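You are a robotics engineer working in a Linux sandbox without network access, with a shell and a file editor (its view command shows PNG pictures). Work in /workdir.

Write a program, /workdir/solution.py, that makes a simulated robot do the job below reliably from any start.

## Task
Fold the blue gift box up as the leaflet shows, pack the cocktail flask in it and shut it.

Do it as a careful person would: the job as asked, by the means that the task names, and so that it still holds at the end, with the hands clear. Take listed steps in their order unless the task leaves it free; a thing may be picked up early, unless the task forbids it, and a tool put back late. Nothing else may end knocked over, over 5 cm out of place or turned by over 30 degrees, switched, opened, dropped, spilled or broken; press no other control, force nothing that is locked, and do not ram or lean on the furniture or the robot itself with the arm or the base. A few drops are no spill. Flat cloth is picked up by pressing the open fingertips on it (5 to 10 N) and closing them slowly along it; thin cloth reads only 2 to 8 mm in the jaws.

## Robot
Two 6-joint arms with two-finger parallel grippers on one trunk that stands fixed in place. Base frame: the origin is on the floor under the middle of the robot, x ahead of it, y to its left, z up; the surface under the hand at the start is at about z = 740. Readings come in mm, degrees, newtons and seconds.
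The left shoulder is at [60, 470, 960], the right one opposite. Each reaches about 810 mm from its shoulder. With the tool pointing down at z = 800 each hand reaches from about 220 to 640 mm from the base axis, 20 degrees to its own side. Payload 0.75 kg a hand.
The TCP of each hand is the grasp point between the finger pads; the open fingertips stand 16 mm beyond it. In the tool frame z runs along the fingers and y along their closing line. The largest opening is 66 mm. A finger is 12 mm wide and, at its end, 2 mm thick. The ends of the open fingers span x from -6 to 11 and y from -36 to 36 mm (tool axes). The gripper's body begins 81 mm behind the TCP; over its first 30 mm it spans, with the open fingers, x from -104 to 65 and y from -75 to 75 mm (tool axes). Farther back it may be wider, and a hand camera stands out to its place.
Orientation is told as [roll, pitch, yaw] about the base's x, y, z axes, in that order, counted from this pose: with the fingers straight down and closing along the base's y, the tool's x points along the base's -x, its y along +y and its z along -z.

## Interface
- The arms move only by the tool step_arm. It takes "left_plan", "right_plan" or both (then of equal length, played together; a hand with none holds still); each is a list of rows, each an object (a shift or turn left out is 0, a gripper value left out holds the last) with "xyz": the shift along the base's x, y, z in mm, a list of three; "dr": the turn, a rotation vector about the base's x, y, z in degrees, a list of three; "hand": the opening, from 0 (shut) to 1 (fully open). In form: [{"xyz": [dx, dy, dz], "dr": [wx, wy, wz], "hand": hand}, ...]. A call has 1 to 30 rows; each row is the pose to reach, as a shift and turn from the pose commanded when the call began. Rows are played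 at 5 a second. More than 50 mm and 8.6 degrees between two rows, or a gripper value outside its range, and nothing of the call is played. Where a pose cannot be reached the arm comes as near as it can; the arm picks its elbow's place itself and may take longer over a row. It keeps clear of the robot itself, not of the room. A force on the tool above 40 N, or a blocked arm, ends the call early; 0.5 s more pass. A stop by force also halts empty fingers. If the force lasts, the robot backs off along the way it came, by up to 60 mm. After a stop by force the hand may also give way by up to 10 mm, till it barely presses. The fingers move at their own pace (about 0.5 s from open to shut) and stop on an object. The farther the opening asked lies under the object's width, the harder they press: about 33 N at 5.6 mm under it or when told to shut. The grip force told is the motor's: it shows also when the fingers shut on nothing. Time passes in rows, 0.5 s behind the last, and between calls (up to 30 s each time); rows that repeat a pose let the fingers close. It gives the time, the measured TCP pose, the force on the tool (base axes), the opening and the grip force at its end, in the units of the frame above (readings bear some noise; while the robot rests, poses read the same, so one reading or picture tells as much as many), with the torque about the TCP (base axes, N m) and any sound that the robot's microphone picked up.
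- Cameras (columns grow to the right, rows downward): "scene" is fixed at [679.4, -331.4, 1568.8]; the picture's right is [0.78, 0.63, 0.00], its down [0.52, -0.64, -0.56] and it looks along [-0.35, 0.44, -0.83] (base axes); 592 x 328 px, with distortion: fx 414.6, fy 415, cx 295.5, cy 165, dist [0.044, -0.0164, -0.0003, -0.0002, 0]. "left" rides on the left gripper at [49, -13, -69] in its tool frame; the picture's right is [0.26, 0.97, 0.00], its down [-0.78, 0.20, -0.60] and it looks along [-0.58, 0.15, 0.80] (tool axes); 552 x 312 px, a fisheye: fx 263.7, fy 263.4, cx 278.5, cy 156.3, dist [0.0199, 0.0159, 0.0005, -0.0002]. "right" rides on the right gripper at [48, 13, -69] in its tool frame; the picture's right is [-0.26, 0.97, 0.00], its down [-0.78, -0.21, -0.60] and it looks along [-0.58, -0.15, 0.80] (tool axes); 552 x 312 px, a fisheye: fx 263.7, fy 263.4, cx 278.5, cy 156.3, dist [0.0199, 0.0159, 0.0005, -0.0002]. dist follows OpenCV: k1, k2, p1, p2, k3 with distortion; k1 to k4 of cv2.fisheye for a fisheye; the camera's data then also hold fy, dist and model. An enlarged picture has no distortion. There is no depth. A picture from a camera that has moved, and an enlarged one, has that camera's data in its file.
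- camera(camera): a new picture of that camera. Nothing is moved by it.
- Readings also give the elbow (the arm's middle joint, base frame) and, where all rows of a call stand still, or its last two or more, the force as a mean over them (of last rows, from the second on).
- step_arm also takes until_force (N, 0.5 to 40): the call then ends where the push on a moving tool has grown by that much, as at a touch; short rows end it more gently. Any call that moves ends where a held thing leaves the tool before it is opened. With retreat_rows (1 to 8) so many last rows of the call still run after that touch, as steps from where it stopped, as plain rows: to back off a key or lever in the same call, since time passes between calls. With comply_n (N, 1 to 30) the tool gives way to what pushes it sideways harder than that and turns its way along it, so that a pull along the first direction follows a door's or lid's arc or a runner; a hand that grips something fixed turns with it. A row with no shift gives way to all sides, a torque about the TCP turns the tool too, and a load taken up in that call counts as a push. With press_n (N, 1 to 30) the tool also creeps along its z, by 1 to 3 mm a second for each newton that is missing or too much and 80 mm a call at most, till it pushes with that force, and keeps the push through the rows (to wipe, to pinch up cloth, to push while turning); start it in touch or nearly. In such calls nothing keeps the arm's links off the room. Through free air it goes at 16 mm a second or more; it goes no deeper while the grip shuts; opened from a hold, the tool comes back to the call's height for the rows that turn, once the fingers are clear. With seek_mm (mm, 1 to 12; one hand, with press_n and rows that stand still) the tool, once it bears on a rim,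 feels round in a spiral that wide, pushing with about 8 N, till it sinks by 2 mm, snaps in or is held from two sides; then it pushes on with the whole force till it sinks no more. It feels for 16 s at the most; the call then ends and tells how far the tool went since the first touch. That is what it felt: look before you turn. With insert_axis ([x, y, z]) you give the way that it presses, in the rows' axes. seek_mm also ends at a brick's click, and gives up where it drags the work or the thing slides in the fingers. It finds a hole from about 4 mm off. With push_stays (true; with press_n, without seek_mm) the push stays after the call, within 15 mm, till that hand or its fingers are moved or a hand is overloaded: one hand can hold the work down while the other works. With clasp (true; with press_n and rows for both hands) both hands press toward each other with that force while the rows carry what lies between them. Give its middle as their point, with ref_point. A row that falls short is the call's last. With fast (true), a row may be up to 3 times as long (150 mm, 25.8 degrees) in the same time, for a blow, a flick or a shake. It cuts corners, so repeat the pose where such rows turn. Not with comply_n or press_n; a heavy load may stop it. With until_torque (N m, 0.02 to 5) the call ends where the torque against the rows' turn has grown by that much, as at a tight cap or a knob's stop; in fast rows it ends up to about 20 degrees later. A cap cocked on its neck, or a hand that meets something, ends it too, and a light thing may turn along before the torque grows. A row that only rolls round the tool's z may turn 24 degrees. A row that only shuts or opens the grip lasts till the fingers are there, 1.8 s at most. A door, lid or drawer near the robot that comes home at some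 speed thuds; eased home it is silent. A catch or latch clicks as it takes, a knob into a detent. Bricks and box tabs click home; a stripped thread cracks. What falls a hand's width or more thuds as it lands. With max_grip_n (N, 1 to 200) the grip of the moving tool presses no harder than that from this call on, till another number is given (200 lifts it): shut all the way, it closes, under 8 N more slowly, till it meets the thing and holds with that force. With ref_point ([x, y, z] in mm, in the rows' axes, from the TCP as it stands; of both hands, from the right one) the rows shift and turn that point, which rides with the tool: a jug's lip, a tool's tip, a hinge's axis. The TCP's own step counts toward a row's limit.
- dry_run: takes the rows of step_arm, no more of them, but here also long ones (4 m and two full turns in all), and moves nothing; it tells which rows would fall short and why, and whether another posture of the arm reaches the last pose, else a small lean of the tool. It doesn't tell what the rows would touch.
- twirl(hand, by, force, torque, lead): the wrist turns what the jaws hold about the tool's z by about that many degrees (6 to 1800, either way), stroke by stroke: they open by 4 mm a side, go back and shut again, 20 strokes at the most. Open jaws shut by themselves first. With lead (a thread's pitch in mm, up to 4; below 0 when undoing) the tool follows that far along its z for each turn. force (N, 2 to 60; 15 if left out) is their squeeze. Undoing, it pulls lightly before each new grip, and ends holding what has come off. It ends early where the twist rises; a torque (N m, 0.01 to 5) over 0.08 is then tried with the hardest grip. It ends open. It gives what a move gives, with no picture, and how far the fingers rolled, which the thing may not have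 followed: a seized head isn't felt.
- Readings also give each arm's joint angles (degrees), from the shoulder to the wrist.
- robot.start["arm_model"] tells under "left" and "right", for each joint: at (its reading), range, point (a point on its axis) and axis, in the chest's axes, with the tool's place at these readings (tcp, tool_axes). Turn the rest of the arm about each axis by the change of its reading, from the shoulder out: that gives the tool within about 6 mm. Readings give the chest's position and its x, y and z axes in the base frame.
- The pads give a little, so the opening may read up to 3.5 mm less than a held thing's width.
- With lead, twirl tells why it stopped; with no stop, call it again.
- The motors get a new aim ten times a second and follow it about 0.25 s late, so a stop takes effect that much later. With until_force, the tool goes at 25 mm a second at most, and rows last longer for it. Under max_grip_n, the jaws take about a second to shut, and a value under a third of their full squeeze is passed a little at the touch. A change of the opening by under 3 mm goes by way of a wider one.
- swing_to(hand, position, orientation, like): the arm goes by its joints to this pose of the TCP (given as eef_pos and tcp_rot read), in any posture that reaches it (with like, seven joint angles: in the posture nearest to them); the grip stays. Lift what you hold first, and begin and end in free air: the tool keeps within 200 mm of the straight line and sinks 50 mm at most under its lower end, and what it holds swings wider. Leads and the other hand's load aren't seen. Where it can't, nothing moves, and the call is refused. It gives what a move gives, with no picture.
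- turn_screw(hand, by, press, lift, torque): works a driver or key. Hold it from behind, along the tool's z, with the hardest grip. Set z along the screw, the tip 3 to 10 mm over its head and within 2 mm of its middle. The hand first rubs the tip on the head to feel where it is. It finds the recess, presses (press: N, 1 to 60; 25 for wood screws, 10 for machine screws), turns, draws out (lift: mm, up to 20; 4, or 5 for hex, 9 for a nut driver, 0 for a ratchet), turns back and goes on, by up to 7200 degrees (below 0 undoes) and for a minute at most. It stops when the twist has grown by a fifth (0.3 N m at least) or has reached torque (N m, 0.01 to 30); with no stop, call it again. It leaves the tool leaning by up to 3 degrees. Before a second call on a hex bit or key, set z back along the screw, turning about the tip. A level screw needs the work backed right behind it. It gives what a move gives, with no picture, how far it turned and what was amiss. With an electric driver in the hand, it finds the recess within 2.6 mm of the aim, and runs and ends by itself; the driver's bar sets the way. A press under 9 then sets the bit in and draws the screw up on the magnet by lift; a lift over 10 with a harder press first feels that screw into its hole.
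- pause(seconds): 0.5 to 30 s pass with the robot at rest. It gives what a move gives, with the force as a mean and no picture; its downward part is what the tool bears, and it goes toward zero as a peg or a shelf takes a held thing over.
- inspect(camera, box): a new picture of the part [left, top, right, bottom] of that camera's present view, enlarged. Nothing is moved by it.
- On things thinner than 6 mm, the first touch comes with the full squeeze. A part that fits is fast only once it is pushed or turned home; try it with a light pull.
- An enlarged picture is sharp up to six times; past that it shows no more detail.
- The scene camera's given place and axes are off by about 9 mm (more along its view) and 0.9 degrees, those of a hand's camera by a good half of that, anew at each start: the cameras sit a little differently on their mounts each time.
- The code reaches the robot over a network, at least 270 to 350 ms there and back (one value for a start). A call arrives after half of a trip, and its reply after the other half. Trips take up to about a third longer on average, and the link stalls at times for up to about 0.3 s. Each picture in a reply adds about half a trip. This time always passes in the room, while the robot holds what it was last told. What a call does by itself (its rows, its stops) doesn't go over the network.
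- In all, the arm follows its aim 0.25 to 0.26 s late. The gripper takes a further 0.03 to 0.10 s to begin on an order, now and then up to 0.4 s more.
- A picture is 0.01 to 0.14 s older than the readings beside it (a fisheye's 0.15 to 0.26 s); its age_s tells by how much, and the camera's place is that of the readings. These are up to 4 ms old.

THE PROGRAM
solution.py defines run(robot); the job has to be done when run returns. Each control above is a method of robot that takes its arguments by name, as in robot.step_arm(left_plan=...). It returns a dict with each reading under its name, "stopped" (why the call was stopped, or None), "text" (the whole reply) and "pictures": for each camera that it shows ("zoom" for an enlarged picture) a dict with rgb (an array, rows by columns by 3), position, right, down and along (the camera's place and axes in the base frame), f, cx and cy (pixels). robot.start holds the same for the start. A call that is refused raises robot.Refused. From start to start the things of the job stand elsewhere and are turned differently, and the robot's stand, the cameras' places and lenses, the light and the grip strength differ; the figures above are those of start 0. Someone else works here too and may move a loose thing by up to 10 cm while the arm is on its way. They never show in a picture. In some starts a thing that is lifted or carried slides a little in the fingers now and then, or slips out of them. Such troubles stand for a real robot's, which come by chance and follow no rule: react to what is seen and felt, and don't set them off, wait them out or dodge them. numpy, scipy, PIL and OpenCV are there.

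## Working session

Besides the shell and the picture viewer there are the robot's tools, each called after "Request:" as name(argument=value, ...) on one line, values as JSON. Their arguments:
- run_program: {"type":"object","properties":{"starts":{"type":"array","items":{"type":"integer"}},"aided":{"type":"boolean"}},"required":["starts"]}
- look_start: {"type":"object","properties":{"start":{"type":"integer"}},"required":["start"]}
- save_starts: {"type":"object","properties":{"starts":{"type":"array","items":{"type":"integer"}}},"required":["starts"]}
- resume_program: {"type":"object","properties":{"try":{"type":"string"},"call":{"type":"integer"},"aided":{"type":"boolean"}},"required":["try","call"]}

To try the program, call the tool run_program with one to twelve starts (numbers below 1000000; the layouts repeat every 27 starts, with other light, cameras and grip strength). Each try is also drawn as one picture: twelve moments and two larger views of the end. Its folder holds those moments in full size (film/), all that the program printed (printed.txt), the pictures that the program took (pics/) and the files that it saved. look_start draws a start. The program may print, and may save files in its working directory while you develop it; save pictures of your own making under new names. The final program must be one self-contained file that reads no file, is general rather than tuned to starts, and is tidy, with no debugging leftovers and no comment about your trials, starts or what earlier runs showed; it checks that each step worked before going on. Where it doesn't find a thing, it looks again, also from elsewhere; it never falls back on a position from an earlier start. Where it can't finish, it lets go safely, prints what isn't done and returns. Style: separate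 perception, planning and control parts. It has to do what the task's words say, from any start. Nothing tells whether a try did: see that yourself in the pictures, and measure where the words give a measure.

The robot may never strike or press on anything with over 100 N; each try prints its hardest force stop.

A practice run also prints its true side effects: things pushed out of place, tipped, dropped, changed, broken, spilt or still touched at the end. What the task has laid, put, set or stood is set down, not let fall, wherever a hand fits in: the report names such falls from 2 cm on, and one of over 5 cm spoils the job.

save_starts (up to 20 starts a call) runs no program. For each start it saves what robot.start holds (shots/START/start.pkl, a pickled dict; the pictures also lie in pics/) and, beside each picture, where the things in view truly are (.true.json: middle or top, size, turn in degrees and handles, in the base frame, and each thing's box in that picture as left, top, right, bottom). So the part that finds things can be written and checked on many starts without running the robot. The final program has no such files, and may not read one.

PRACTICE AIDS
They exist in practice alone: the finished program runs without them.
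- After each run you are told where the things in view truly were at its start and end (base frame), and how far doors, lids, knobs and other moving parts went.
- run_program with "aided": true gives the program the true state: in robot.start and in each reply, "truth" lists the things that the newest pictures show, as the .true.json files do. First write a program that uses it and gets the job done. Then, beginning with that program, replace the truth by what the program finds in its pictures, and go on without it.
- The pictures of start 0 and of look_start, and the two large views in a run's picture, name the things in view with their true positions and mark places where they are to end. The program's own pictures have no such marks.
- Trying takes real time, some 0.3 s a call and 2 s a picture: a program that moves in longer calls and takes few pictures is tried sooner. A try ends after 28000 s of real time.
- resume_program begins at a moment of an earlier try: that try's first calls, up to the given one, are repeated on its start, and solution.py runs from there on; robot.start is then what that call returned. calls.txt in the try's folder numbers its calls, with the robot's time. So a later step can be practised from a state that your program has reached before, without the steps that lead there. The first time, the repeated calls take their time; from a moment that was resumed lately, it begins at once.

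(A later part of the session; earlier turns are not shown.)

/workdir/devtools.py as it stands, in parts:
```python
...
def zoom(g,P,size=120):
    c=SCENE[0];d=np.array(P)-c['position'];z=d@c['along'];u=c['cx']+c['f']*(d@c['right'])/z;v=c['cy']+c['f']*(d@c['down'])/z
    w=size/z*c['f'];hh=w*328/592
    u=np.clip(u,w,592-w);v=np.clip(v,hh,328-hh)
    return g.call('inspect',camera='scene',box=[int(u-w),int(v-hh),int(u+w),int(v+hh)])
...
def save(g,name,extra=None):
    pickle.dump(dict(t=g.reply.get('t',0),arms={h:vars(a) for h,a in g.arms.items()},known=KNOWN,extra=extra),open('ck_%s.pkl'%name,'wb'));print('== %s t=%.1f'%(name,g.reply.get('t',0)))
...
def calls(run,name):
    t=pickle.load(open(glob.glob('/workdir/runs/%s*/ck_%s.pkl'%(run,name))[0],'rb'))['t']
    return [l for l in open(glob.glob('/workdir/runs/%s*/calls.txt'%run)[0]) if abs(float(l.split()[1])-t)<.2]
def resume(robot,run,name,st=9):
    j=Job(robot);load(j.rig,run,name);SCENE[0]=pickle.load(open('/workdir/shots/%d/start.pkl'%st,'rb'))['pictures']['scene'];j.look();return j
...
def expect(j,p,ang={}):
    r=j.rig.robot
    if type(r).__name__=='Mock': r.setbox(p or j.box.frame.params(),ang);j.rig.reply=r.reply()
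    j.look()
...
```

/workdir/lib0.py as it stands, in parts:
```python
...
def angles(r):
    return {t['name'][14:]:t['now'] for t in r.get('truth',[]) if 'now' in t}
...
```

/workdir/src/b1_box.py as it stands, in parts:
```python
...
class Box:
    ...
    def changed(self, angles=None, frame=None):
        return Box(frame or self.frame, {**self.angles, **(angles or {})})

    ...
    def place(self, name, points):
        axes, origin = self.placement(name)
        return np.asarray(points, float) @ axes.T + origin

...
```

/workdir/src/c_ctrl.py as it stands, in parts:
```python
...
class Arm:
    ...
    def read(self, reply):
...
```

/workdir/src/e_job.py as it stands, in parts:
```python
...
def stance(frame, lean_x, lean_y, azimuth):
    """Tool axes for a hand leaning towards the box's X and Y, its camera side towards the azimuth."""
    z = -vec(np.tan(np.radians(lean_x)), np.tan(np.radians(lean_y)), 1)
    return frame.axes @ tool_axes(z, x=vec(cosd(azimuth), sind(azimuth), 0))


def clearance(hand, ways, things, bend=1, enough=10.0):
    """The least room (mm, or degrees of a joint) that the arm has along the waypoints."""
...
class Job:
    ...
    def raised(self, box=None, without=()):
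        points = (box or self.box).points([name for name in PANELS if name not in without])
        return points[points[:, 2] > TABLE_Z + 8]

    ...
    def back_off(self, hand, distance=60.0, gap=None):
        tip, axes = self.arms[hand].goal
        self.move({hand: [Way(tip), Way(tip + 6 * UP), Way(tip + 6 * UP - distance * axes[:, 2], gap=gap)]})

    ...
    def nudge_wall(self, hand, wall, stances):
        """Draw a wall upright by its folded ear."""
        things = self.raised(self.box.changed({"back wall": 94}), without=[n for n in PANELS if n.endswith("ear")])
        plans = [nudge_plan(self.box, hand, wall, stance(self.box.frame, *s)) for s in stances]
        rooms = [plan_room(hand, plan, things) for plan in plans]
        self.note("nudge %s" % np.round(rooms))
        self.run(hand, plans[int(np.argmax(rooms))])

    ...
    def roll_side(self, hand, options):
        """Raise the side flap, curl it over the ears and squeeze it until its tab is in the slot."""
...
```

```bash
cd /workdir; cat src/e_job.py; cat devtools.py dev.py solution.py
```

```text
# ----------------------------------------------------------------------------
# The job
# ----------------------------------------------------------------------------
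def stance(frame, lean_x, lean_y, azimuth):
    """Tool axes for a hand leaning towards the box's X and Y, its camera side towards the azimuth."""
    z = -vec(np.tan(np.radians(lean_x)), np.tan(np.radians(lean_y)), 1)
    return frame.axes @ tool_axes(z, x=vec(cosd(azimuth), sind(azimuth), 0))


def clearance(hand, ways, things, bend=1, enough=10.0):
    """The least room (mm, or degrees of a joint) that the arm has along the waypoints."""
    q, room = posture(hand, ways[0].tip, ways[0].axes, bend), enough
    for way in ways:
        q = None if q is None else inverse(hand, way.tip, way.axes, q)
        if q is None or joint_room(q) < -3:
            return -99.0
        shape = Shape(hand, q, way.gap or 0)
        body = shape.points[(shape.points - shape.tip) @ shape.axes[:, 2] < -30]
        room = min(room, body[:, 2].min() - TABLE_Z - 3, shape.distance_to_robot() - 10, shape.distance(things),
                   joint_room(q) + 3)
    return room


class Job:
    def __init__(self, robot):
        self.rig = Rig(robot)
        self.arms = self.rig.arms
        self.move = self.rig.move
        self.box = None

    def things(self):
        return self.box.points()

    def raised(self, box=None, without=()):
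        points = (box or self.box).points([name for name in PANELS if name not in without])
        return points[points[:, 2] > TABLE_Z + 8]

    def best(self, hand, stances, tips, gap, things):
        """The first of the stances that leaves enough room at all these tips, or else the roomiest."""
        options = [stance(self.box.frame, *s) for s in stances]
        rooms = [clearance(hand, [Way(tip, axes, gap) for tip in tips], things) for axes in options]
        self.note("stance %s %s" % (stances[int(np.argmax(rooms))], np.round(rooms)))
        return options[int(np.argmax(rooms))]

    def go(self, hand, way, bend=1):
        self.rig.travel(hand, way, self.things(), bend, max_grip_n=200)

    def park(self, hand):
        self.go(hand, Way(vec(300, 290 * SIDE[hand], 930), tool_axes(-UP, x=vec(-1, 0, 0))))

    def back_off(self, hand, distance=60.0, gap=None):
        tip, axes = self.arms[hand].goal
        self.move({hand: [Way(tip), Way(tip + 6 * UP), Way(tip + 6 * UP - distance * axes[:, 2], gap=gap)]})

    def press(self, hand, point, axes, gap, force):
        """Set the fingertips on the card and press."""
        self.go(hand, Way(point + 10 * UP - 60 * axes[:, 2], axes, gap))
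        self.move({hand: Way(point + 11 * UP)}, free=[hand])
        self.move({hand: [Way(point + UP), Way(point + UP, push=-force * UP, rest=True, rows=2)]}, step=6)
        self.arms[hand].seat = self.arms[hand].tip

    def hold(self, hand, x, y, stances, force=18.0, later=None):
        point, things = self.box.frame(x, y, CARD), np.vstack([self.raised(), self.raised(later)])
        self.press(hand, point, self.best(hand, stances, [point], 0, things), 0, force)

    def carry_flask(self, hand, start, end):
        """Take the flask across its width and set it down elsewhere on the table."""
        def way(frame, lean, flip, z, gap, **more):
            return Way(frame(-10, 0, z), stance(frame, lean, 0, flip), gap, **more)

        def room(lean, flip, turned):
            goal = Frame(*end.origin[:2], end.heading + turned)
            return min(clearance(hand, [way(f, lean, flip, z, 66) for z in (5, 70)], self.raised(), enough=25)
                       for f in (start, goal)) - abs(lean) / 10

        lean, flip, turned = max(product((0, -15, 15, -30, 30), (0, 180), (0, 180)), key=lambda o: room(*o))
        end = Frame(*end.origin[:2], end.heading + turned)
        self.go(hand, way(start, lean, flip, 70, MAX_GAP))
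        self.move({hand: way(start, lean, flip, 30, MAX_GAP)}, free=[hand])
        self.move({hand: [way(start, lean, flip, 7, MAX_GAP), way(start, lean, flip, 7, 0, rows=4)]})
        self.note("flask gripped", hand)
        self.move({hand: way(start, lean, flip, 80, 0)})
        self.go(hand, way(end, lean, flip, 80, None))
        self.move({hand: [way(end, lean, flip, 20, 0), way(end, lean, flip, 6, 0, rows=3)]})
        self.move({hand: [way(end, lean, flip, 6, MAX_GAP, rows=3), way(end, lean, flip, 70, MAX_GAP)]})

    def slide(self, hand, target, spot, stances, gap=MAX_GAP):
        """Press two fingertips on the card and take the box along to a new place."""
        start = self.box.frame.params()
        frames = [Frame(*p) for p in np.linspace(start, target.params(), int(abs(target.heading - start[2]) / 8) + 2)]
        ends = [(f, self.raised(self.box.changed(frame=f))) for f in (frames[0], frames[-1])]
        best = max(stances, key=lambda s: min(clearance(hand, [Way(f(*spot, CARD), stance(f, *s), gap)], things)
                                              for f, things in ends))
        self.press(hand, frames[0](*spot, CARD), stance(frames[0], *best), gap, 10)
        self.move({hand: [Way(f(*spot, CARD + 1), stance(f, *best), push=-10 * UP) for f in frames[1:]]}, step=15)
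        self.note("slid", hand)
        self.rig.insist(hand, *self.arms[hand].goal, push=-8 * UP, most=14)
        self.note("insisted", hand)
        self.move({hand: Way(*self.arms[hand].pose, push=-3 * UP, rest=True, rows=3)})
        self.note("eased", hand)
        self.back_off(hand)

    def pinch(self, hand, name, x, roll, squeeze=9.0, tilt=38.0, bend=1, force=24.0, spare=4.0):
        """Lift a flat flap: one finger presses before its crease, the other takes its edge up."""
        arm, panel, frame = self.arms[hand], PANELS[name], self.box.frame
        hinge, out = frame(x, panel.hinge[1], 0), frame.dir(panel.outward)
        length = 54.5 if name.endswith("wall top") else panel.length

        def way(lean, along, z, span=MAX_GAP, force=0.0, **more):
            axes = tool_axes(-out * sind(lean) - UP * cosd(lean), y=out * roll)
            inner = hinge + along * out + z * UP
            return Way(inner + axes[:, 1] * roll * span / 2, axes, push=-force * UP, at=inner, **more)

        def pressed():
            return (arm.tip - arm.pose[1][:, 1] * roll * arm.gap / 2 - hinge) @ out

        inner = length + spare - MAX_GAP
        self.go(hand, way(3, inner, 66, gap=MAX_GAP), bend)
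        self.move({hand: way(3, inner, 22)}, free=[hand])
        self.move({hand: way(3, inner, 7)}, free=[hand])
        self.move({hand: [way(2.3, inner, 4), way(2, inner, 2.5, rest=True),
                          way(2, inner, 2.5, force=force, rest=True, rows=3)]}, step=4)
        self.note("down %.1f" % pressed(), hand)
        self.move({hand: way(2, inner + 1, 2.5, 63, force, gap=40, rest=True, rows=5)}, max_grip_n=squeeze)
        self.note("shut %.1f %.0f" % (pressed(), self.rig.reply[hand + "_finger_force"]), hand)
        inner = pressed()
        for lean in (3, 10, 18, 28, 40, tilt):
            self.move({hand: way(-lean, inner, 3, arm.gap - 0.5, force * (1 - lean / 150))}, swivel=2.5)
            self.note("tilt %d %.1f" % (lean, pressed()), hand)
            if arm.gap < 41 or lean >= tilt:
                break
        span = arm.gap
        self.move({hand: [way(-lean, inner, 5, span, gap=span + 3.5, rows=2), way(-lean, inner, 14, span, gap=MAX_GAP),
                          way(-lean / 2, inner, 70, span)]}, max_grip_n=200)
        self.note("let go")

    def fold_wall(self, wall, holds, presses, peak=162.0, seconds=10):
        """Raise the wall by its left ear; the right hand then lays it flat, since the crease springs back."""
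        box, name = self.box, wall + " wall"

        def left(first, last, force):
            return [ear_grip(box, wall, a, push=-force * UP) for a in np.linspace(first, last, abs(last - first) // 6 + 2)[1:]]

        self.hold("right", -15 if wall == "back" else 0, -35, holds, 25, box.changed({name: 85}))
        self.run("left", grip_ear_plan(box, wall), 1 if wall == "back" else -1)
        self.move({"left": left(0, 72, 0)})
        self.note("raised", "left")
        self.back_off("right", 110)
        self.box = box.changed({name: 72})
        self.clear_of_sweep("right", wall)
        self.move({"left": left(72, 120, 3) + left(120, 146, 6)})
        self.note("over", "left")
        self.look()
        self.box = seen = self.box.changed({name: max(self.box.angles[name], 134)})
        now, other = seen.angles[name], self.arms["left"].shape
        axes = max((stance(box.frame, *s) for s in presses), key=lambda axes: press_room(seen, wall, axes, other))
        self.note("press room %.0f" % press_room(seen, wall, axes, other))
        self.go("right", on_wall(seen, wall, now, axes, 14, back=45))
        self.move({"right": on_wall(seen, wall, now, axes, 10)}, free=["right"])
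        self.move({"right": on_wall(seen, wall, now, axes, force=3, rows=2)}, step=8)
        self.note("on", "right")
        for first, last, force in ((now, 150, 14), (150, peak, 16)):
            angles = np.linspace(first, last, 4)[1:]
            self.move({"left": [ear_grip(box, wall, max(a + 2, 146), push=-4 * UP, rows=2) for a in angles],
                       "right": [on_wall(seen, wall, a, axes, force=force) for a in angles]})
            self.note("flat", "right")
        self.rig.call("pause", seconds=seconds)
        self.note("held", "left")
        angles = np.linspace(peak, 138, 5)
        self.move({"left": [ear_grip(box, wall, a, push=-4 * UP, rows=2) for a in angles],
                   "right": [on_wall(seen, wall, a, axes, force=1) for a in angles]})
        self.note("eased", "right")
        self.move({"right": [on_wall(seen, wall, 134, axes, 14), on_wall(seen, wall, 134, axes, 14, back=45)]})
        self.clear_of_sweep("right", wall)
        self.move({"left": left(138, 110, 3)})
        self.note("back", "left")
        self.move({"left": [ear_grip(box, wall, 110, gap=30, rows=2), ear_grip(box, wall, 110, back=60)]})
        self.note("off")

    def clear_of_sweep(self, hand, wall):
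        self.go(hand, Way(self.box.frame(10, -215, 110), stance(self.box.frame, 0, -25, 180)))

    def fold_ear(self, hand, wall, stances, peak=142.0):
        """Push an ear in with the fingertips, low and far from its crease, well past the right angle."""
        name = "%s %s ear" % (hand, wall)
        plans = [ear_plan(self.box, hand, wall, stance(self.box.frame, *s), peak) for s in stances]
        rooms = [plan_room(hand, plan, self.raised(without=[name])) for plan in plans]
        self.note("ear %s" % np.round(rooms))
        self.run(hand, plans[int(np.argmax(rooms))])

    def nudge_wall(self, hand, wall, stances):
        """Draw a wall upright by its folded ear."""
        things = self.raised(self.box.changed({"back wall": 94}), without=[n for n in PANELS if n.endswith("ear")])
        plans = [nudge_plan(self.box, hand, wall, stance(self.box.frame, *s)) for s in stances]
        rooms = [plan_room(hand, plan, things) for plan in plans]
        self.note("nudge %s" % np.round(rooms))
        self.run(hand, plans[int(np.argmax(rooms))])

    def run(self, hand, plan, bend=1, go=True):
        if go:
            self.go(hand, plan[0][1][0], bend)
        for name, ways in plan[go:]:
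            self.move({hand: ways}, step=12, free=[hand] * (name == "near"))
            self.note(name, hand)

    def roll_side(self, hand, options):
        """Raise the side flap, curl it over the ears and squeeze it until its tab is in the slot."""
        things = self.raised(without=[name for name in PANELS if name.startswith(hand) and "wing" not in name])
        plans = [side_plan(self.box, hand, *option) for option in options]
        rooms = [plan_room(hand, plan, things) for plan in plans]
        self.note("side %s" % np.round(rooms))
        self.run(hand, plans[int(np.argmax(rooms))])


def plan_room(hand, plan, things, enough=10.0):
    return clearance(hand, [way for _, ways in plan for way in ways], things, enough=enough)


EAR_GRIP = 18.0
WALL_TURNS = (0, 20, 40, 60, 80, 90, 100, 110, 120, 130, 140, 170)
EAR_TURNS = {"back": (55, 39, 29, 17, 4, -10, -28, -45, -58, -66, -72, -74),
             "front": (50, 40, 30, 22, 10, 0, -12, -25, -26, -28, -32, -36)}


def ear_grip(box, wall, angle, reach=EAR_GRIP, back=0.0, below=0.0, **more):
    """The left hand's pose on the left ear of a wall that is folded by this angle."""
    ear, sx = "left %s ear" % wall, 1 if wall == "back" else -1
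    axes, origin = box.changed({wall + " wall": angle, ear: np.interp(angle, WALL_TURNS, EAR_TURNS[wall])}).placement(ear)
    z = -vec(sx * sind(30), cosd(30), 0)
    tip = vec(sx * 84.5, 85 + reach, CARD / 2 - below) - back * z
    return Way(axes @ tip + origin, axes @ tool_axes(z, y=-sx * UP), **more)


def grip_ear_plan(box, wall):
    return [("start", [ear_grip(box, wall, 0, back=45, below=5, gap=50 if wall == "back" else 45)]),
            ("near", [ear_grip(box, wall, 0, back=32, below=5)]), ("near", [ear_grip(box, wall, 0, back=24, below=4)]),
            ("in", [ear_grip(box, wall, 0, back=9, below=3)]),
            ("gripped", [ear_grip(box, wall, 0, back=4, gap=16, rows=2), ear_grip(box, wall, 0, gap=0, rows=4)])]


def on_wall(box, wall, angle, axes, off=2.0, force=0.0, back=0.0, **more):
    """The right hand's shut fingertips on the outer face of a wall that is folded by this angle."""
    turned, origin = box.changed({wall + " wall": angle}).placement(wall + " wall")
    tip = turned @ vec(94 if wall == "back" else -92, -55, -off) + origin - back * axes[:, 2]
    return Way(tip, axes, 0, force * unit(0.2 * turned[:, 2] - UP), **more)


def press_room(box, wall, axes, other):
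    ways = [on_wall(box, wall, 132, axes, 14, back=45), on_wall(box, wall, 132, axes, 14), on_wall(box, wall, 175, axes)]
    things = box.points()
    room = clearance("right", ways[:2], things[np.linalg.norm(things - ways[1].tip, axis=1) > 35], enough=20)
    room = min(room, clearance("right", ways[1:], things[:0], enough=20))
    if room > -50:
        room = min(room, Shape("right", posture("right", ways[1].tip, axes), 0).distance_to_arm(other) - 25)
    return room


def ear_plan(box, hand, wall, axes, peak):
    s, inward, frame = SIDE[hand], 1 if wall == "front" else -1, box.frame
    slant = 16 * cosd(box.angles[wall + " wall"])

    def way(x, y, z=17.0, **more):
        return Way(frame(inward * (x - slant - 51.5), s * (85 + y), z), axes, 0, **more)

    def on_ear(angle, **more):
        c, n = cosd(angle), sind(angle)
        push = (1.2 + angle / 120) * frame.dir(inward * c, -s * n, -0.6 * (angle > 60))
        return way(34 * n - 5 * c, 34 * c + 5 * n, push=push, **more)

    behind = min(box.angles["%s %s ear" % (hand, wall)], 0)
    start, end = way(-22 + 44 * sind(behind), 35 * cosd(behind)), way(30, 28)
    return [("start", [Way(start.tip - 45 * axes[:, 2], axes, 0)]), ("near", [start]),
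            ("half", [way(-6 + 34 * sind(behind), 34 * cosd(behind)), way(-6, 36), way(8, 37)] + [on_ear(a) for a in (40, 55, 70)]),
            ("in", [on_ear(a) for a in np.linspace(80, peak, 7)]),
            ("held", [on_ear(peak, rest=True, rows=20)]),
            ("off", [on_ear(a) for a in (peak - 20, 100)] + [end, Way(end.tip - 45 * axes[:, 2], axes, 0)])]


def nudge_plan(box, hand, wall, axes):
    name, ear = wall + " wall", "%s %s ear" % (hand, wall)
    spot = (82 if wall == "back" else -82, SIDE[hand] * 116, CARD / 2)

    def way(angle, gap, back=0.0, **more):
        return Way(box.changed({name: angle, ear: 88}).place(ear, spot) - back * axes[:, 2], axes, gap, **more)

    now = box.angles[name]
    return [("start", [way(now, 24, 60)]), ("near", [way(now, 24)]), ("gripped", [way(now, 0, rows=3)]),
            ("drawn", [way(86, 0, push=-2 * UP), way(94, 0, push=-3 * UP, rows=4)]),
            ("off", [way(88, 0), way(88, 24, rows=3), way(88, 24, 60)])]


def side_plan(box, hand, x, lean_x, azimuth):
    s, frame = SIDE[hand], box.frame
    outer, top, inner = (hand + " " + part for part in ("outer wall", "wall top", "inner wall"))

    def on_flap(rise, bend, curl, reach=30):
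        return box.changed({outer: rise, top: bend, inner: curl}).place(inner, (x, s * (146.1 + reach), -0.5))

    def at(y, z):
        return frame(x, s * y, z)

    def way(point, lean, span, finger, push=(0, 0), **more):
        """The outer (1) or the inner (-1) fingertip is at the point."""
        axes = frame.axes @ turn((-s * lean, 0, 0)) @ stance(Frame(0, 0, 0), lean_x * (1 - lean / 80), 0, azimuth)
        across = axes[:, 1] * np.sign(axes[:, 1] @ frame.dir(0, s, 0))
        return Way(point - finger * across * span / 2, axes, span, frame.dir(0, s * push[0], push[1]), **more)

    def astride(y_in, z_in, y_out, z_out, push):
        lean = np.degrees(np.arctan2(z_in - z_out, y_out - y_in))
        return way(at(y_out, z_out), lean, np.hypot(y_out - y_in, z_in - z_out), 1, push)

    last = way(at(90, 22), 0, 9, 1)
    return [("start", [way(at(225, 45), 52, 66, 1)]),
            ("near", [way(at(207, 11), 52, 66, 1)]),
            ("under", [way(at(170, 8), 52, 66, 1)]),
            ("half", [way(on_flap(*a, 27), 50, 66, 1, (-1.5, 1)) for a in ((5, 3, 36), (20, 6, 43), (40, 8, 47))]),
            ("up", [way(on_flap(*a, 28), 42, 66, 1, (-2, -1)) for a in ((58, 9, 50), (75, 10, 52), (90, 10, 54))]),
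            ("wait", [way(on_flap(90, 10, 54, 28), 42, 66, 1, (-2, -1), rest=True, rows=10)]),
            ("loose", [way(on_flap(*a, 28), 48, 66, 1) for a in ((70, 8, 45), (50, 5, 36), (35, 3, 28))]),
            ("behind", [way(at(170, 105), 44, 66, 1), way(at(175, 75), 40, 18, -1), way(at(155, 42), 38, 18, -1)]),
            ("up again", [way(on_flap(*a, 8), 36, 18, -1, (-2, 0))
                          for a in ((42, 4, 28), (55, 5, 31), (70, 6, 34), (82, 7, 36), (91, 8, 38))]),
            ("bend", [way(on_flap(92, b, 46, 9), 32, 18, -1, (-4, -6)) for b in (18, 30)]),
            ("bend", [way(on_flap(91, 48, 50, 9), 24, 18, -1, (-3, -9))]),
            ("bend", [way(on_flap(90, 66, 54, 9), 16, 18, -1, (-2, -10))]),
            ("bend", [way(at(90, 44), 6, 18, 1, (-1, -10), rows=2)]),
            ("down", [way(at(90, 36), 2, 18, 1, (0, -8), rows=2)]),
            ("down", [way(at(90, 32), 0, 11, 1, (0, -10), rows=2)]),
            ("down", [way(at(90, 22), 0, 11, 1, (0, -10), rows=3)]),
            ("squeezed", [Way(last.tip, last.axes, 0, rows=5)]),
            ("off", [Way(last.tip, last.axes, 26, rows=3), Way(last.tip - 60 * last.axes[:, 2], last.axes, 26)])]
CAL={25:([-0.33,0.92,-0.94,3.01,2.11,-2.1],[-0.95,-0.3,0.15,3.73,-0.64,3.24]),9:([1.22,-0.17,0.11,-4.5,-0.7,2.25],[-1.37,-0.16,-0.67,3.49,2.33,-0.33]),21:([0.62,0.06,0.02,-1.69,0.17,3.87],[0.77,0.01,-0.09,-1.29,-0.48,2.37])}
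def setcal(g,s):
    for h,o in zip(HANDS,CAL[s]): g.arms[h].offset=np.radians(o);g.arms[h].restart(g.arms[h].command)
def tangles(r): return {t['name'][14:]:t['now'] for t in r.get('truth',[]) if 'now' in t}
def tbox(r):
    for t in r.get('truth',[]):
        if t['name']=='blue gift box': return t
def tframe(r):
    t=tbox(r);return Frame(*t['centre'][:2],t['yaw']+90)
def short(r):
    t=tbox(r)
    return ' '.join(''.join(w[0] for w in k.split())+'=%.0f'%v for k,v in sorted({**KNOWN,**tangles(r)}.items()) if abs(v)>1.5)+(' box %.0f %.0f %.0f h%.0f t%.0f'%(*t['centre'],t['yaw']+90,t['tilt']) if t else '')
def log(g,h,B,tag=''):
    a=g.arms[h];L=g.reply
    print(tag,h[0],B.local(a.tip),'e',B.local(a.tip)-B.local(a.goal[0]),'F',(a.force@B.axes).round(),'g%.0f'%a.gap,short(L),*[l for l in L['text'].split('\n') if 'sound' in l or 'heard' in l or 'short' in l],L['stopped'] or '')
def zoom(g,P,size=120):
    c=SCENE[0];d=np.array(P)-c['position'];z=d@c['along'];u=c['cx']+c['f']*(d@c['right'])/z;v=c['cy']+c['f']*(d@c['down'])/z
    w=size/z*c['f'];hh=w*328/592
    u=np.clip(u,w,592-w);v=np.clip(v,hh,328-hh)
    return g.call('inspect',camera='scene',box=[int(u-w),int(v-hh),int(u+w),int(v+hh)])
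SCENE=[None]
LOG=[]
def rec(g):
    open('texts.txt','a').write('%s\n'%[l for l in g.reply['text'].split('\n') if not l.startswith(('left_','right_','chest'))][:6])
    for h,a in g.arms.items(): LOG.append(dict(h=h,q=a.q.copy(),qc=a.q_command.copy(),qg=a.q_goal.copy(),F=np.array(g.reply[h+'_ft_force']),T=np.array(g.reply[h+'_torque']),t=g.reply.get('t',0)))
    pickle.dump(LOG,open('log.pkl','wb'))

_move=Rig.play
def _rmove(g,*a,**k):
    r=_move(g,*a,**k)
    if r: rec(g)
    return r
Rig.play=_rmove

MID={'base':(0,0),'back wall':(77,0),'front wall':(-76.8,0),'lid':(152.3,0),'tuck flap':(224.3,0)}
for _n,_s in SIDE.items():
    for _k,_v in{'back ear':(75.6,107.15),'front ear':(-75.7,107.15),'inner wall':(0,170.9),'lid wing':(153.4,95.25),'outer wall':(0,114.05),'wall top':(0,142.9)}.items(): MID[_n+' '+_k]=(_v[0],_s*_v[1])
KNOWN={}
def tbx(r):
    KNOWN.update(tangles(r));F=tframe(r);T={t['name'][14:] or 'base':t['centre'] for t in r['truth'] if t['name'].startswith('blue') and 'centre' in t}
    b0=Box(Frame(0,0,0),KNOWN);ks=[k for k in T if k in MID]
    a=np.array([b0.place(k,(*MID[k],1.5))[:2] for k in ks]);b=np.array([T[k][:2] for k in ks],float)
    if len(ks)<4: return Box(F,KNOWN)
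    th=np.angle(((b-b.mean(0))@[1,1j]*np.conj((a-a.mean(0))@[1,1j])).sum())
    return Box(Frame(*(b.mean(0)-rot_z(th)[:2,:2]@a.mean(0)),np.degrees(th)),KNOWN)
import os
def save(g,name,extra=None):
    pickle.dump(dict(t=g.reply.get('t',0),arms={h:vars(a) for h,a in g.arms.items()},known=KNOWN,extra=extra),open('ck_%s.pkl'%name,'wb'));print('== %s t=%.1f'%(name,g.reply.get('t',0)))
def load(g,run,name):
    d=pickle.load(open(glob.glob('/workdir/runs/%s*/ck_%s.pkl'%(run,name))[0],'rb'));KNOWN.update(d['known'])
    for h,a in g.arms.items(): a.sure=True;vars(a).update(d['arms'][h])
    if type(g.robot).__name__=='Mock': g.robot.restore(g)
    return d['extra']
LAST=[];LONG={''.join(w[0] for w in k.split()):k for k in PANELS}
def _look(j): j.box=tbx(j.rig.reply)
def _note(j,t,h=None):
    g=j.rig;r=g.reply;F=tbx(r).frame if tbox(r) else j.box.frame;s=''
    if h: A=g.arms[h];s='%s e%s %.1f F%s g%.1f'%(F.local(A.tip),F.local(A.tip)-F.local(A.goal[0]),np.linalg.norm(turn_of(A.pose[1]@A.goal[1].T)),(A.force@F.axes).round(),A.gap);s+=' Q%s'%np.degrees(A.q-A.q_goal).round() if np.abs(A.q-A.q_goal).max()>.1 else ''
    now=short(r).split();ch=[w for w in now[:-6] if w not in LAST]+[w.split('=')[0]+'=0' for w in LAST if '=' in w and w.split('=')[0] not in [v.split('=')[0] for v in now] and abs(KNOWN.get(LONG.get(w.split('=')[0]),9))<=1]+(now[-6:] if now[-6:]!=LAST[-6:] else []);LAST[:]=now
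    print(t,s,*ch,r['stopped'] or '',*[l for l in r['text'].split('\n') if 'sound' in l or 'heard' in l or 'short' in l])
Job.look=_look;Job.note=_note
def calls(run,name):
    t=pickle.load(open(glob.glob('/workdir/runs/%s*/ck_%s.pkl'%(run,name))[0],'rb'))['t']
    return [l for l in open(glob.glob('/workdir/runs/%s*/calls.txt'%run)[0]) if abs(float(l.split()[1])-t)<.2]
def resume(robot,run,name,st=9):
    j=Job(robot);load(j.rig,run,name);SCENE[0]=pickle.load(open('/workdir/shots/%d/start.pkl'%st,'rb'))['pictures']['scene'];j.look();return j
L,R='left','right'
def expect(j,p,ang={}):
    r=j.rig.robot
    if type(r).__name__=='Mock': r.setbox(p or j.box.frame.params(),ang);j.rig.reply=r.reply()
    j.look()
def tflask(r):
    for t in r.get('truth',[]):
        if t['name']=='cocktail flask': return Frame(*t['centre'][:2],t['yaw'])
def begin(robot,st):
    j=Job(robot);setcal(j.rig,st);SCENE[0]=robot.start['pictures']['scene'];j.look();return j
def moveto(j,P,hand=L,spot=(0,186),st=[(0,0,90),(0,0,-90)],tol=6):
    for i in range(2):
        if np.abs((j.box.frame.params()-P)*(1,1,2)).max()<tol: break
        j.slide(hand,Frame(*P),spot,st);expect(j,P);j.note('moved')
import sys,pickle,glob
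for _f in sorted(glob.glob('/workdir/src/*.py')): exec(compile(open(_f).read(),_f,'exec'))
np.set_printoptions(suppress=True,precision=1,linewidth=200)
exec(compile(open('/workdir/devtools.py').read(),'/workdir/devtools.py','exec'))
exec(open('/workdir/dev.py').read())
def run(robot):
    j=resume(robot,'052','pinch');g=j.rig;expect(j,(427,93,-15),{'left front ear':26,'back wall':86,'left back ear':-34,'right back ear':-37})
    j.fold_wall('front',list(product((-15,-25),(-25,-35,-45),(90,150,180))),list(product((-15,-25),(-15,-30),(-107,117,180))));expect(j,None,{'front wall':92,'left front ear':-15,'right front ear':-30});save(g,'front')
    moveto(j,(405,95,-5),tol=12)
    j.pinch(L,'left inner wall',-20,-1,tilt=55);expect(j,None,{'left inner wall':27});save(g,'pinch')
    j.hold(R,-5,-38,list(product((-15,-25),(-25,-35),(90,150))),25,j.box.changed({'back wall':98}));j.look()
    j.fold_ear(L,'front',[(10,40,-11),(5,45,-11)]);expect(j,None,{'left front ear':82})
    j.fold_ear(L,'back',[(-9,41,-166),(-9,47,-166)]);expect(j,None,{'left back ear':82});save(g,'lefts')
    j.roll_side(L,[(-15,-16,180),(-10,-18,180),(-15,-22,180)]);save(g,'side')
```

```bash
cd /workdir
python -c "
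exec(open('dev.py').read())
print(calls('053','lefts'))"
cat > solution.py <<'E'
exec(open('/workdir/dev.py').read())
def run(robot):
    j=resume(robot,'053','lefts');g=j.rig;expect(j,(411,93,-3),{'left front ear':71,'back wall':86,'left back ear':80,'front wall':76,'left inner wall':28})
    j.nudge_wall(L,'front',[(lx,ly,180) for lx in(-15,-25,-32) for ly in(0,8)]);j.look();save(g,'nudged')
    zoom(g,j.box.frame(0,85,30),80)
    j.roll_side(L,[(-15,-16,180),(-10,-18,180),(-15,-22,180)]);save(g,'side')
E
python mock.py 9 | tail -5; cat mock.py | head -70
```

```text
['147 380.3 s step_arm\n']
down [-22.1  89.9  11.1] e[ -7.1   5.4 -10.9] 1.9 F[0. 0. 0.] g11.0 
squeezed [-18.1  88.6  16.7] e[-3.1  3.1 -5.3] 0.8 F[0. 0. 0.] g0.0 
off [-37.5  85.6  77.6] e[-0.1  0.1 -0. ] 0.0 F[0. 0. 0.] g26.0 
== side t=49.1
MOCK done: 26 calls 49 s
# offline kinematic stand-in for the robot: python3 mock.py START [file]
import sys,pickle,json,os,copy,runpy
exec(open('/workdir/dev.py').read())
class Mock:
    class Refused(Exception): pass
    def __init__(s,st,grip=None):
        d='/workdir/shots/%d/'%(st%27);s.start=pickle.load(open(d+'start.pkl','rb'))
        s.start['truth']=json.load(open(d+'pics/000_scene.true.json'))['things']
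        s.a={h:Arm(h) for h in HANDS};s.t=0;s.n=0;s.trace=[]
        for a in s.a.values(): a.read(s.start);a.restart();a.hand_cmd=1
    def reply(s):
        r={'stopped':None,'text':'','t':s.t,'truth':s.start['truth'],'pictures':{}};s.n+=1
        for h,a in s.a.items():
            p,R=forward(h,a.q);q=np.degrees(a.q);q[[0,3,5]]*=-SIDE[h]
            r.update({h+'_eef_pos':p-16*R[:,2],h+'_tcp_rot':to_rpy(R),h+'_joint angles':np.insert(q,2,0),h+'_finger_gap':a.gap,h+'_ft_force':np.zeros(3),h+'_torque':np.zeros(3),h+'_finger_force':0})
        return r
    def go(s,a,p,R,near=None):
        q=inverse(a.hand,p,R,a.q if near is None else near)
        if q is None: print('MOCK: out of reach',a.hand,p);return
        q=q-a.sag(q);a.q=q-np.clip(q-a.q,-FRICTION,FRICTION)
    def step_arm(s,left_plan=None,right_plan=None,**k):
        n=len(left_plan or right_plan);assert n<=30
        last={h:(np.zeros(3),np.eye(3)) for h in HANDS};base={h:s.a[h].command for h in HANDS}
        for i in range(n):
            for h,pl in zip(HANDS,(left_plan,right_plan)):
                if not pl: continue
                a=s.a[h];r=pl[i];d=np.array(r['xyz']);T=turn(r['dr']);m=3 if k.get('fast') else 1
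                if np.linalg.norm(d-last[h][0])>50*m or np.linalg.norm(turn_of(T@last[h][1].T))>8.6*m: raise s.Refused('row too long %s %d'%(h,i))
                last[h]=d,T;R=T@base[h][1];p=base[h][0]-16*base[h][1][:,2]+d+16*R[:,2]
                s.go(a,p,R);a.command=p,R
                if 'hand' in r:a.gap=66*r['hand']
            s.trace.append((s.n,{h:(a.q.copy(),a.gap) for h,a in s.a.items()}))
        s.t+=.2*n+.9;return s.reply()
    def swing_to(s,hand,position,orientation,like):
        a=s.a[hand];R=from_rpy(orientation);p=np.array(position)+16*R[:,2];q=np.radians(np.delete(like,2));q[[0,3,5]]*=-SIDE[hand]
        s.go(a,p,R,q);a.command=p,R;s.t+=2;return s.reply()
    def restore(s,g):
        for h,a in g.arms.items(): vars(s.a[h]).update(copy.deepcopy(vars(a)))
        if os.path.exists('/workdir/tmp/mockbox.txt'): s.setbox(*eval(open('/workdir/tmp/mockbox.txt').read()))
        g.reply=s.reply()
    def setbox(s,p,ang={}):
        s.ang={**getattr(s,'ang',{}),**ang};s.start['truth']=[dict(name='blue gift box',centre=[p[0],p[1],741],yaw=p[2]-90,tilt=0)]+[dict(name='blue gift box '+k,now=v) for k,v in s.ang.items()]
    def pause(s,seconds): s.t+=seconds;return s.reply()
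    def camera(s,camera,**k):
        r=s.reply();r['pictures']={camera:s.start['pictures'][camera],'zoom':s.start['pictures'][camera]};return r
    inspect=camera
if __name__=='__main__':
    st=int(sys.argv[1]);d='/tmp/mock_start%d'%st;os.makedirs(d,exist_ok=True);os.chdir(d)
    m=Mock(st);runpy.run_path(sys.argv[2] if len(sys.argv)>2 else '/workdir/solution.py')['run'](m);print('MOCK done: %d calls %.0f s'%(m.n,m.t))
```

Request:
resume_program(try="053_start9", call=147, aided=true)

```text
start 9: the program ran to its end; ended at 437 s after 24 calls; force stops 1, the hardest at 40 N; side effects: none; picture: runs/054_start9/film.png
truly, at the start (base frame, mm): blue gift box middle [314.0, 98.0, 741.0], turned -86.0 degrees; cocktail flask middle [482.0, -138.0, 752.0], turned -127.0 degrees; blue gift box inside top [318.0, 98.0, 743.0], turned -86.0 degrees; blue gift box right inner wall middle [324.0, -73.0, 741.0], turned to 0.0 degrees (shut 90.0, open 0.0); blue gift box right wall top middle [322.0, -45.0, 741.0], turned to -0.0 degrees (shut 90.0, open 0.0); blue gift box right outer wall middle [321.0, -16.0, 741.0], turned to -0.0 degrees (shut 90.0, open 0.0); blue gift box left outer wall middle [307.0, 212.0, 741.0], turned to -0.0 degrees (shut 90.0, open 0.0); blue gift box right back ear middle [396.0, -5.0, 741.0], turned to 0.0 degrees (shut 90.0, open 0.0); blue gift box back wall middle [391.0, 102.0, 741.0], turned to -0.0 degrees (shut 90.0, open 0.0); blue gift box left back ear middle [382.0, 209.0, 741.0], turned to 0.0 degrees (shut 90.0, open 0.0); blue gift box left wall top middle [305.0, 240.0, 741.0], turned to -0.0 degrees (shut 90.0, open 0.0); blue gift box front wall middle [237.0, 93.0, 741.0], turned to 0.0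 degrees (shut 90.0, open 0.0); blue gift box left front ear middle [231.0, 200.0, 741.0], turned to -0.0 degrees (shut 90.0, open 0.0); blue gift box right front ear middle [245.0, -14.0, 741.0], turned to -0.0 degrees (shut 90.0, open 0.0); blue gift box left inner wall middle [303.0, 268.0, 741.0], turned to 0.0 degrees (shut 90.0, open 0.0); blue gift box lid middle [466.0, 107.0, 741.0], turned to -0.0 degrees (shut 90.0, open 0.0)
truly, at the end (base frame, mm): blue gift box middle [416.0, 92.0, 741.0], turned -95.0 degrees; cocktail flask middle [594.0, -107.0, 752.0], turned -146.0 degrees; blue gift box inside top [420.0, 91.0, 743.0], turned -95.0 degrees; blue gift box left inner wall middle [424.0, 191.0, 800.0], turned to 69.8 degrees (shut 90.0, open 0.0); blue gift box right outer wall middle [407.0, -22.0, 742.0], turned to 0.8 degrees (shut 90.0, open 0.0); blue gift box front wall middle [360.0, 96.0, 766.0], turned to 79.3 degrees (shut 90.0, open 0.0); blue gift box left front ear middle [388.0, 184.0, 769.0], turned to 77.9 degrees (shut 90.0, open 0.0); blue gift box back wall middle [470.0, 87.0, 767.0], turned to 83.8 degrees (shut 90.0, open 0.0); blue gift box right front ear middle [347.0, -10.0, 764.0], turned to -10.7 degrees (shut 90.0, open 0.0); blue gift box left wall top middle [425.0, 212.0, 785.0], turned to 31.2 degrees (shut 90.0, open 0.0); blue gift box right back ear middle [475.0, -16.0, 764.0], turned to -36.5 degrees (shut 90.0, open 0.0); blue gift box left outer wall middle [424.0, 196.0, 761.0], turned to 51.0 degrees (shut 90.0, open 0.0); blue gift box right wall top middle [404.0, -51.0, 742.0], turned to 0.1 degrees (shut 90.0, open 0.0); blue gift box left back ear middle [455.0, 177.0, 768.0], turned to 81.3 degrees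 (shut 90.0, open 0.0); blue gift box left lid wing middle [485.0, 182.0, 843.0], turned to 0.4 degrees (shut 90.0, open 0.0); blue gift box lid middle [478.0, 87.0, 842.0], turned to 0.1 degrees (shut 90.0, open 0.0)
truly, parts that move: blue gift box right inner wall turns from 90 (shut) to 0 (open) degrees: 0 at the start, -0.1 to 0 on the way, -0.1 at the end; blue gift box right wall top turns from 90 (shut) to 0 (open) degrees: -0 at the start, -0 to 0.1 on the way, 0.1 at the end; blue gift box right outer wall turns from 90 (shut) to 0 (open) degrees: -0 at the start, -1 to 0.8 on the way, 0.8 at the end; blue gift box left outer wall turns from 90 (shut) to 0 (open) degrees: -0 at the start, -0.3 to 92 on the way, 51 at the end; blue gift box right back ear turns from 90 (shut) to 0 (open) degrees: 0 at the start, -36.7 to 0 on the way, -36.5 at the end; blue gift box back wall turns from 90 (shut) to 0 (open) degrees: -0 at the start, -0 to 92.7 on the way, 83.8 at the end; blue gift box left back ear turns from 90 (shut) to 0 (open) degrees: 0 at the start, -33.7 to 137.7 on the way, 81.3 at the end; blue gift box left wall top turns from 90 (shut) to 0 (open) degrees: -0 at the start, -0.1 to 58.1 on the way, 31.2 at the end
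nudge [-11.   7.   2.   8.   4.   4.]  bw=86 fw=76 lbe=80 lfe=71 liw=28 rbe=-36 rfe=-11 box 411 93 741 h-3 t0 
near [-29.   85.5  38.5] e[ 0.1 -0.5 -0.3] 0.3 F[-4.  3.  4.] g24.1 
gripped [-27.3  85.1  38.4] e[ 1.7 -0.9 -0.4] 0.4 F[-3.  3.  2.] g3.1 fw=75 lfe=87 
drawn [-23.1  83.3  35.9] e[-0.8 -4.1  6.2] 2.2 F[-16.   9.  25.] g3.4 fw=81 lfe=90 box 413 91 741 h-5 t0 
off [-49.4  94.5  87.8] e[ 2.  -0.1  0.8] 0.2 F[ 6. -5. -6.] g24.1 lfe=71 box 413 90 741 h-5 t0 
== nudged t=391.3
side [-1. -2.  4.]  
near [-14.6 187.2  37.1] e[0.6 0.6 0.1] 0.3 F[-5.  1.  4.] g65.8 box 413 91 741 h-5 t0 
under [-15.8 148.9  35.1] e[-0.7 -0.6  1. ] 0.1 F[-5.  0.  4.] g65.8 
half [-12.9 108.8  94.7] e[ 2.  -1.3  3. ] 0.6 F[ 1.  1. -7.] g66.1 fw=79 lfe=73 liw=43 low=41 lwt=7 
up [-13.9  37.3  97.6] e[ 1.1 -0.8  2.3] 0.4 F[-4.  5.  4.] g65.8 bw=84 fw=77 lbe=90 lfe=90 liw=49 low=90 lwt=10 
wait [-12.8  36.8  98.8] e[ 2.1 -1.2  3.4] 0.6 F[ 2. -0.  0.] g65.8 
loose [-14.1 125.6  84.8] e[ 0.9 -0.6  0.6] 0.2 F[ 1. -2.  4.] g65.8 lbe=81 lfe=74 liw=29 low=48 
behind [-14.7 160.2  37.2] e[ 0.4 -1.5  0.7] 0.4 F[-5.  2.  3.] g17.9 
up again [-14.3  88.   62.2] e[ 0.7 -0.8  1.3] 0.4 F[-7.  6.  6.] g17.6 fw=76 lbe=90 lfe=90 liw=37 low=90 lwt=7 
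bend [-13.8  81.5  57.2] e[ 1.2 -0.4 -0.1] 0.2 F[-5.  6.  8.] g17.9 lbe=108 lfe=97 liw=53 low=92 lwt=26 
bend [-14.2  80.5  54.9] e[ 0.7 -0.5  1. ] 0.7 F[2. 3. 1.] g17.9 lbe=106 lfe=96 lwt=42 
bend [-17.3  81.5  44.9] e[-2.5 -0.3 -5.2] 0.8 F[-2.  3.  4.] g18.5 fw=77 lbe=89 lfe=89 liw=82 low=88 lwt=58 
bend [-20.9  80.5  36.6] e[-6.1 -0.1 -8.4] 1.4 F[-4.  3.  5.] g17.1 liw=100 low=89 lwt=56 
down [-19.3  80.9  32.1] e[-4.3  0.4 -4.2] 1.1 F[-8.  7.  9.] g16.2 liw=107 
down [-20.2  81.9  27.4] e[0. 0. 0.] 0.0 F[ 1. -3. -1.] g13.4 fw=78 lbe=90 lfe=90 liw=120 low=90 lwt=49 stopped in row 2 (left hand): the held thing left the tool; the commanded pose is now the measured one
down [-19.4  82.9  25. ] e[0. 0. 0.] 0.0 F[-1.  1. -0.] g22.7 fw=79 lfe=89 liw=117 lwt=48 box 415 91 741 h-6 t0 stopped in row 3 (left hand): the held thing left the tool; the commanded pose is now the measured one
squeezed [-19.4  84.2  27.1] e[ 3.5 -0.9  5.1] 1.1 F[-5.  5.  2.] g8.1 lfe=90 liw=122 lwt=57 box 418 90 743 h-7 t1 
off [-34.4  79.7  86.2] e[ 4.7 -4.5  8.6] 1.3 F[ 6. -5. -6.] g25.8 lbe=81 lfe=78 liw=70 low=51 lwt=31 box 416 92 741 h-5 t0 
== side t=437.2
```

```bash
cd /workdir
cat > solution.py <<'E'
exec(open('/workdir/dev.py').read())
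def run(robot):
    j=resume(robot,'053','lefts');g=j.rig;expect(j,(411,93,-3),{'left front ear':71,'back wall':86,'left back ear':80,'front wall':76,'left inner wall':28})
    j.back_off(R,80);j.look();B=j.box;F=B.frame;now=B.angles['front wall']
    def w(a,ax,gap,back=0,**k): return Way(B.changed({'front wall':a}).place('front wall',(-51.5-28,-50,1.5))-back*ax[:,2],ax,gap,**k)
    opts=[stance(F,lx,ly,az) for lx in (-4,) for ly in(-25,-35,-15) for az in(90,-90)]
    rooms=[clearance(R,[w(now,ax,26,50),w(92,ax,0)],j.raised(without=['front wall','right front ear'])) for ax in opts];print(np.round(rooms))
    ax=opts[int(np.argmax(rooms))]
    j.run(R,[('start',[w(now,ax,26,55)]),('near',[w(now,ax,26)]),('grip',[w(now,ax,0,rows=4)]),('down',[w(now,ax,0,push=-12*UP,rows=3)]),('in',[w(95,ax,0,push=-15*UP+F.dir(3,0,0),rows=4)])])
    j.look();save(g,'held')
    j.roll_side(L,[(-15,-16,180),(-10,-18,180),(-15,-22,180)]);save(g,'side')
    zoom(g,j.box.frame(0,85,30),80)
E
python mock.py 9 | head -12
```

```text
[10. 10. 10. 10. 10. 10.]
near [-58.3 -50.1  28.5] e[-0.1 -0.1 -0.2] 0.0 F[0. 0. 0.] g26.0 bw=86 fw=76 lbe=80 lfe=71 liw=28 box 411 93 741 h-3 t0 
grip [-58.3 -50.1  28.5] e[-0.  -0.1 -0.1] 0.0 F[0. 0. 0.] g0.0 
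down [-62.4 -57.3  10. ] e[ -4.1  -7.3 -18.7] 2.3 F[0. 0. 0.] g0.0 
in [-47.  -69.9   1.1] e[  2.  -19.9 -28.3] 3.8 F[0. 0. 0.] g0.0 
== held t=12.4
side [0. 0. 8.]  
near [-15.1 186.7  36.9] e[-0.1 -0.  -0.1] 0.0 F[0. 0. 0.] g66.0 
under [-15.  149.7  34. ] e[-0.  0. -0.] 0.0 F[0. 0. 0.] g66.0 
half [-15.5 107.3  93.7] e[-0.5 -3.   2.1] 0.5 F[0. 0. 0.] g66.0 
up [-17.7  35.3  95.1] e[-2.7 -3.1 -0.3] 0.4 F[0. 0. 0.] g66.0 
wait [-17.7  35.3  95.1] e[-2.7 -3.1 -0.3] 0.4 F[0. 0. 0.] g66.0 
```

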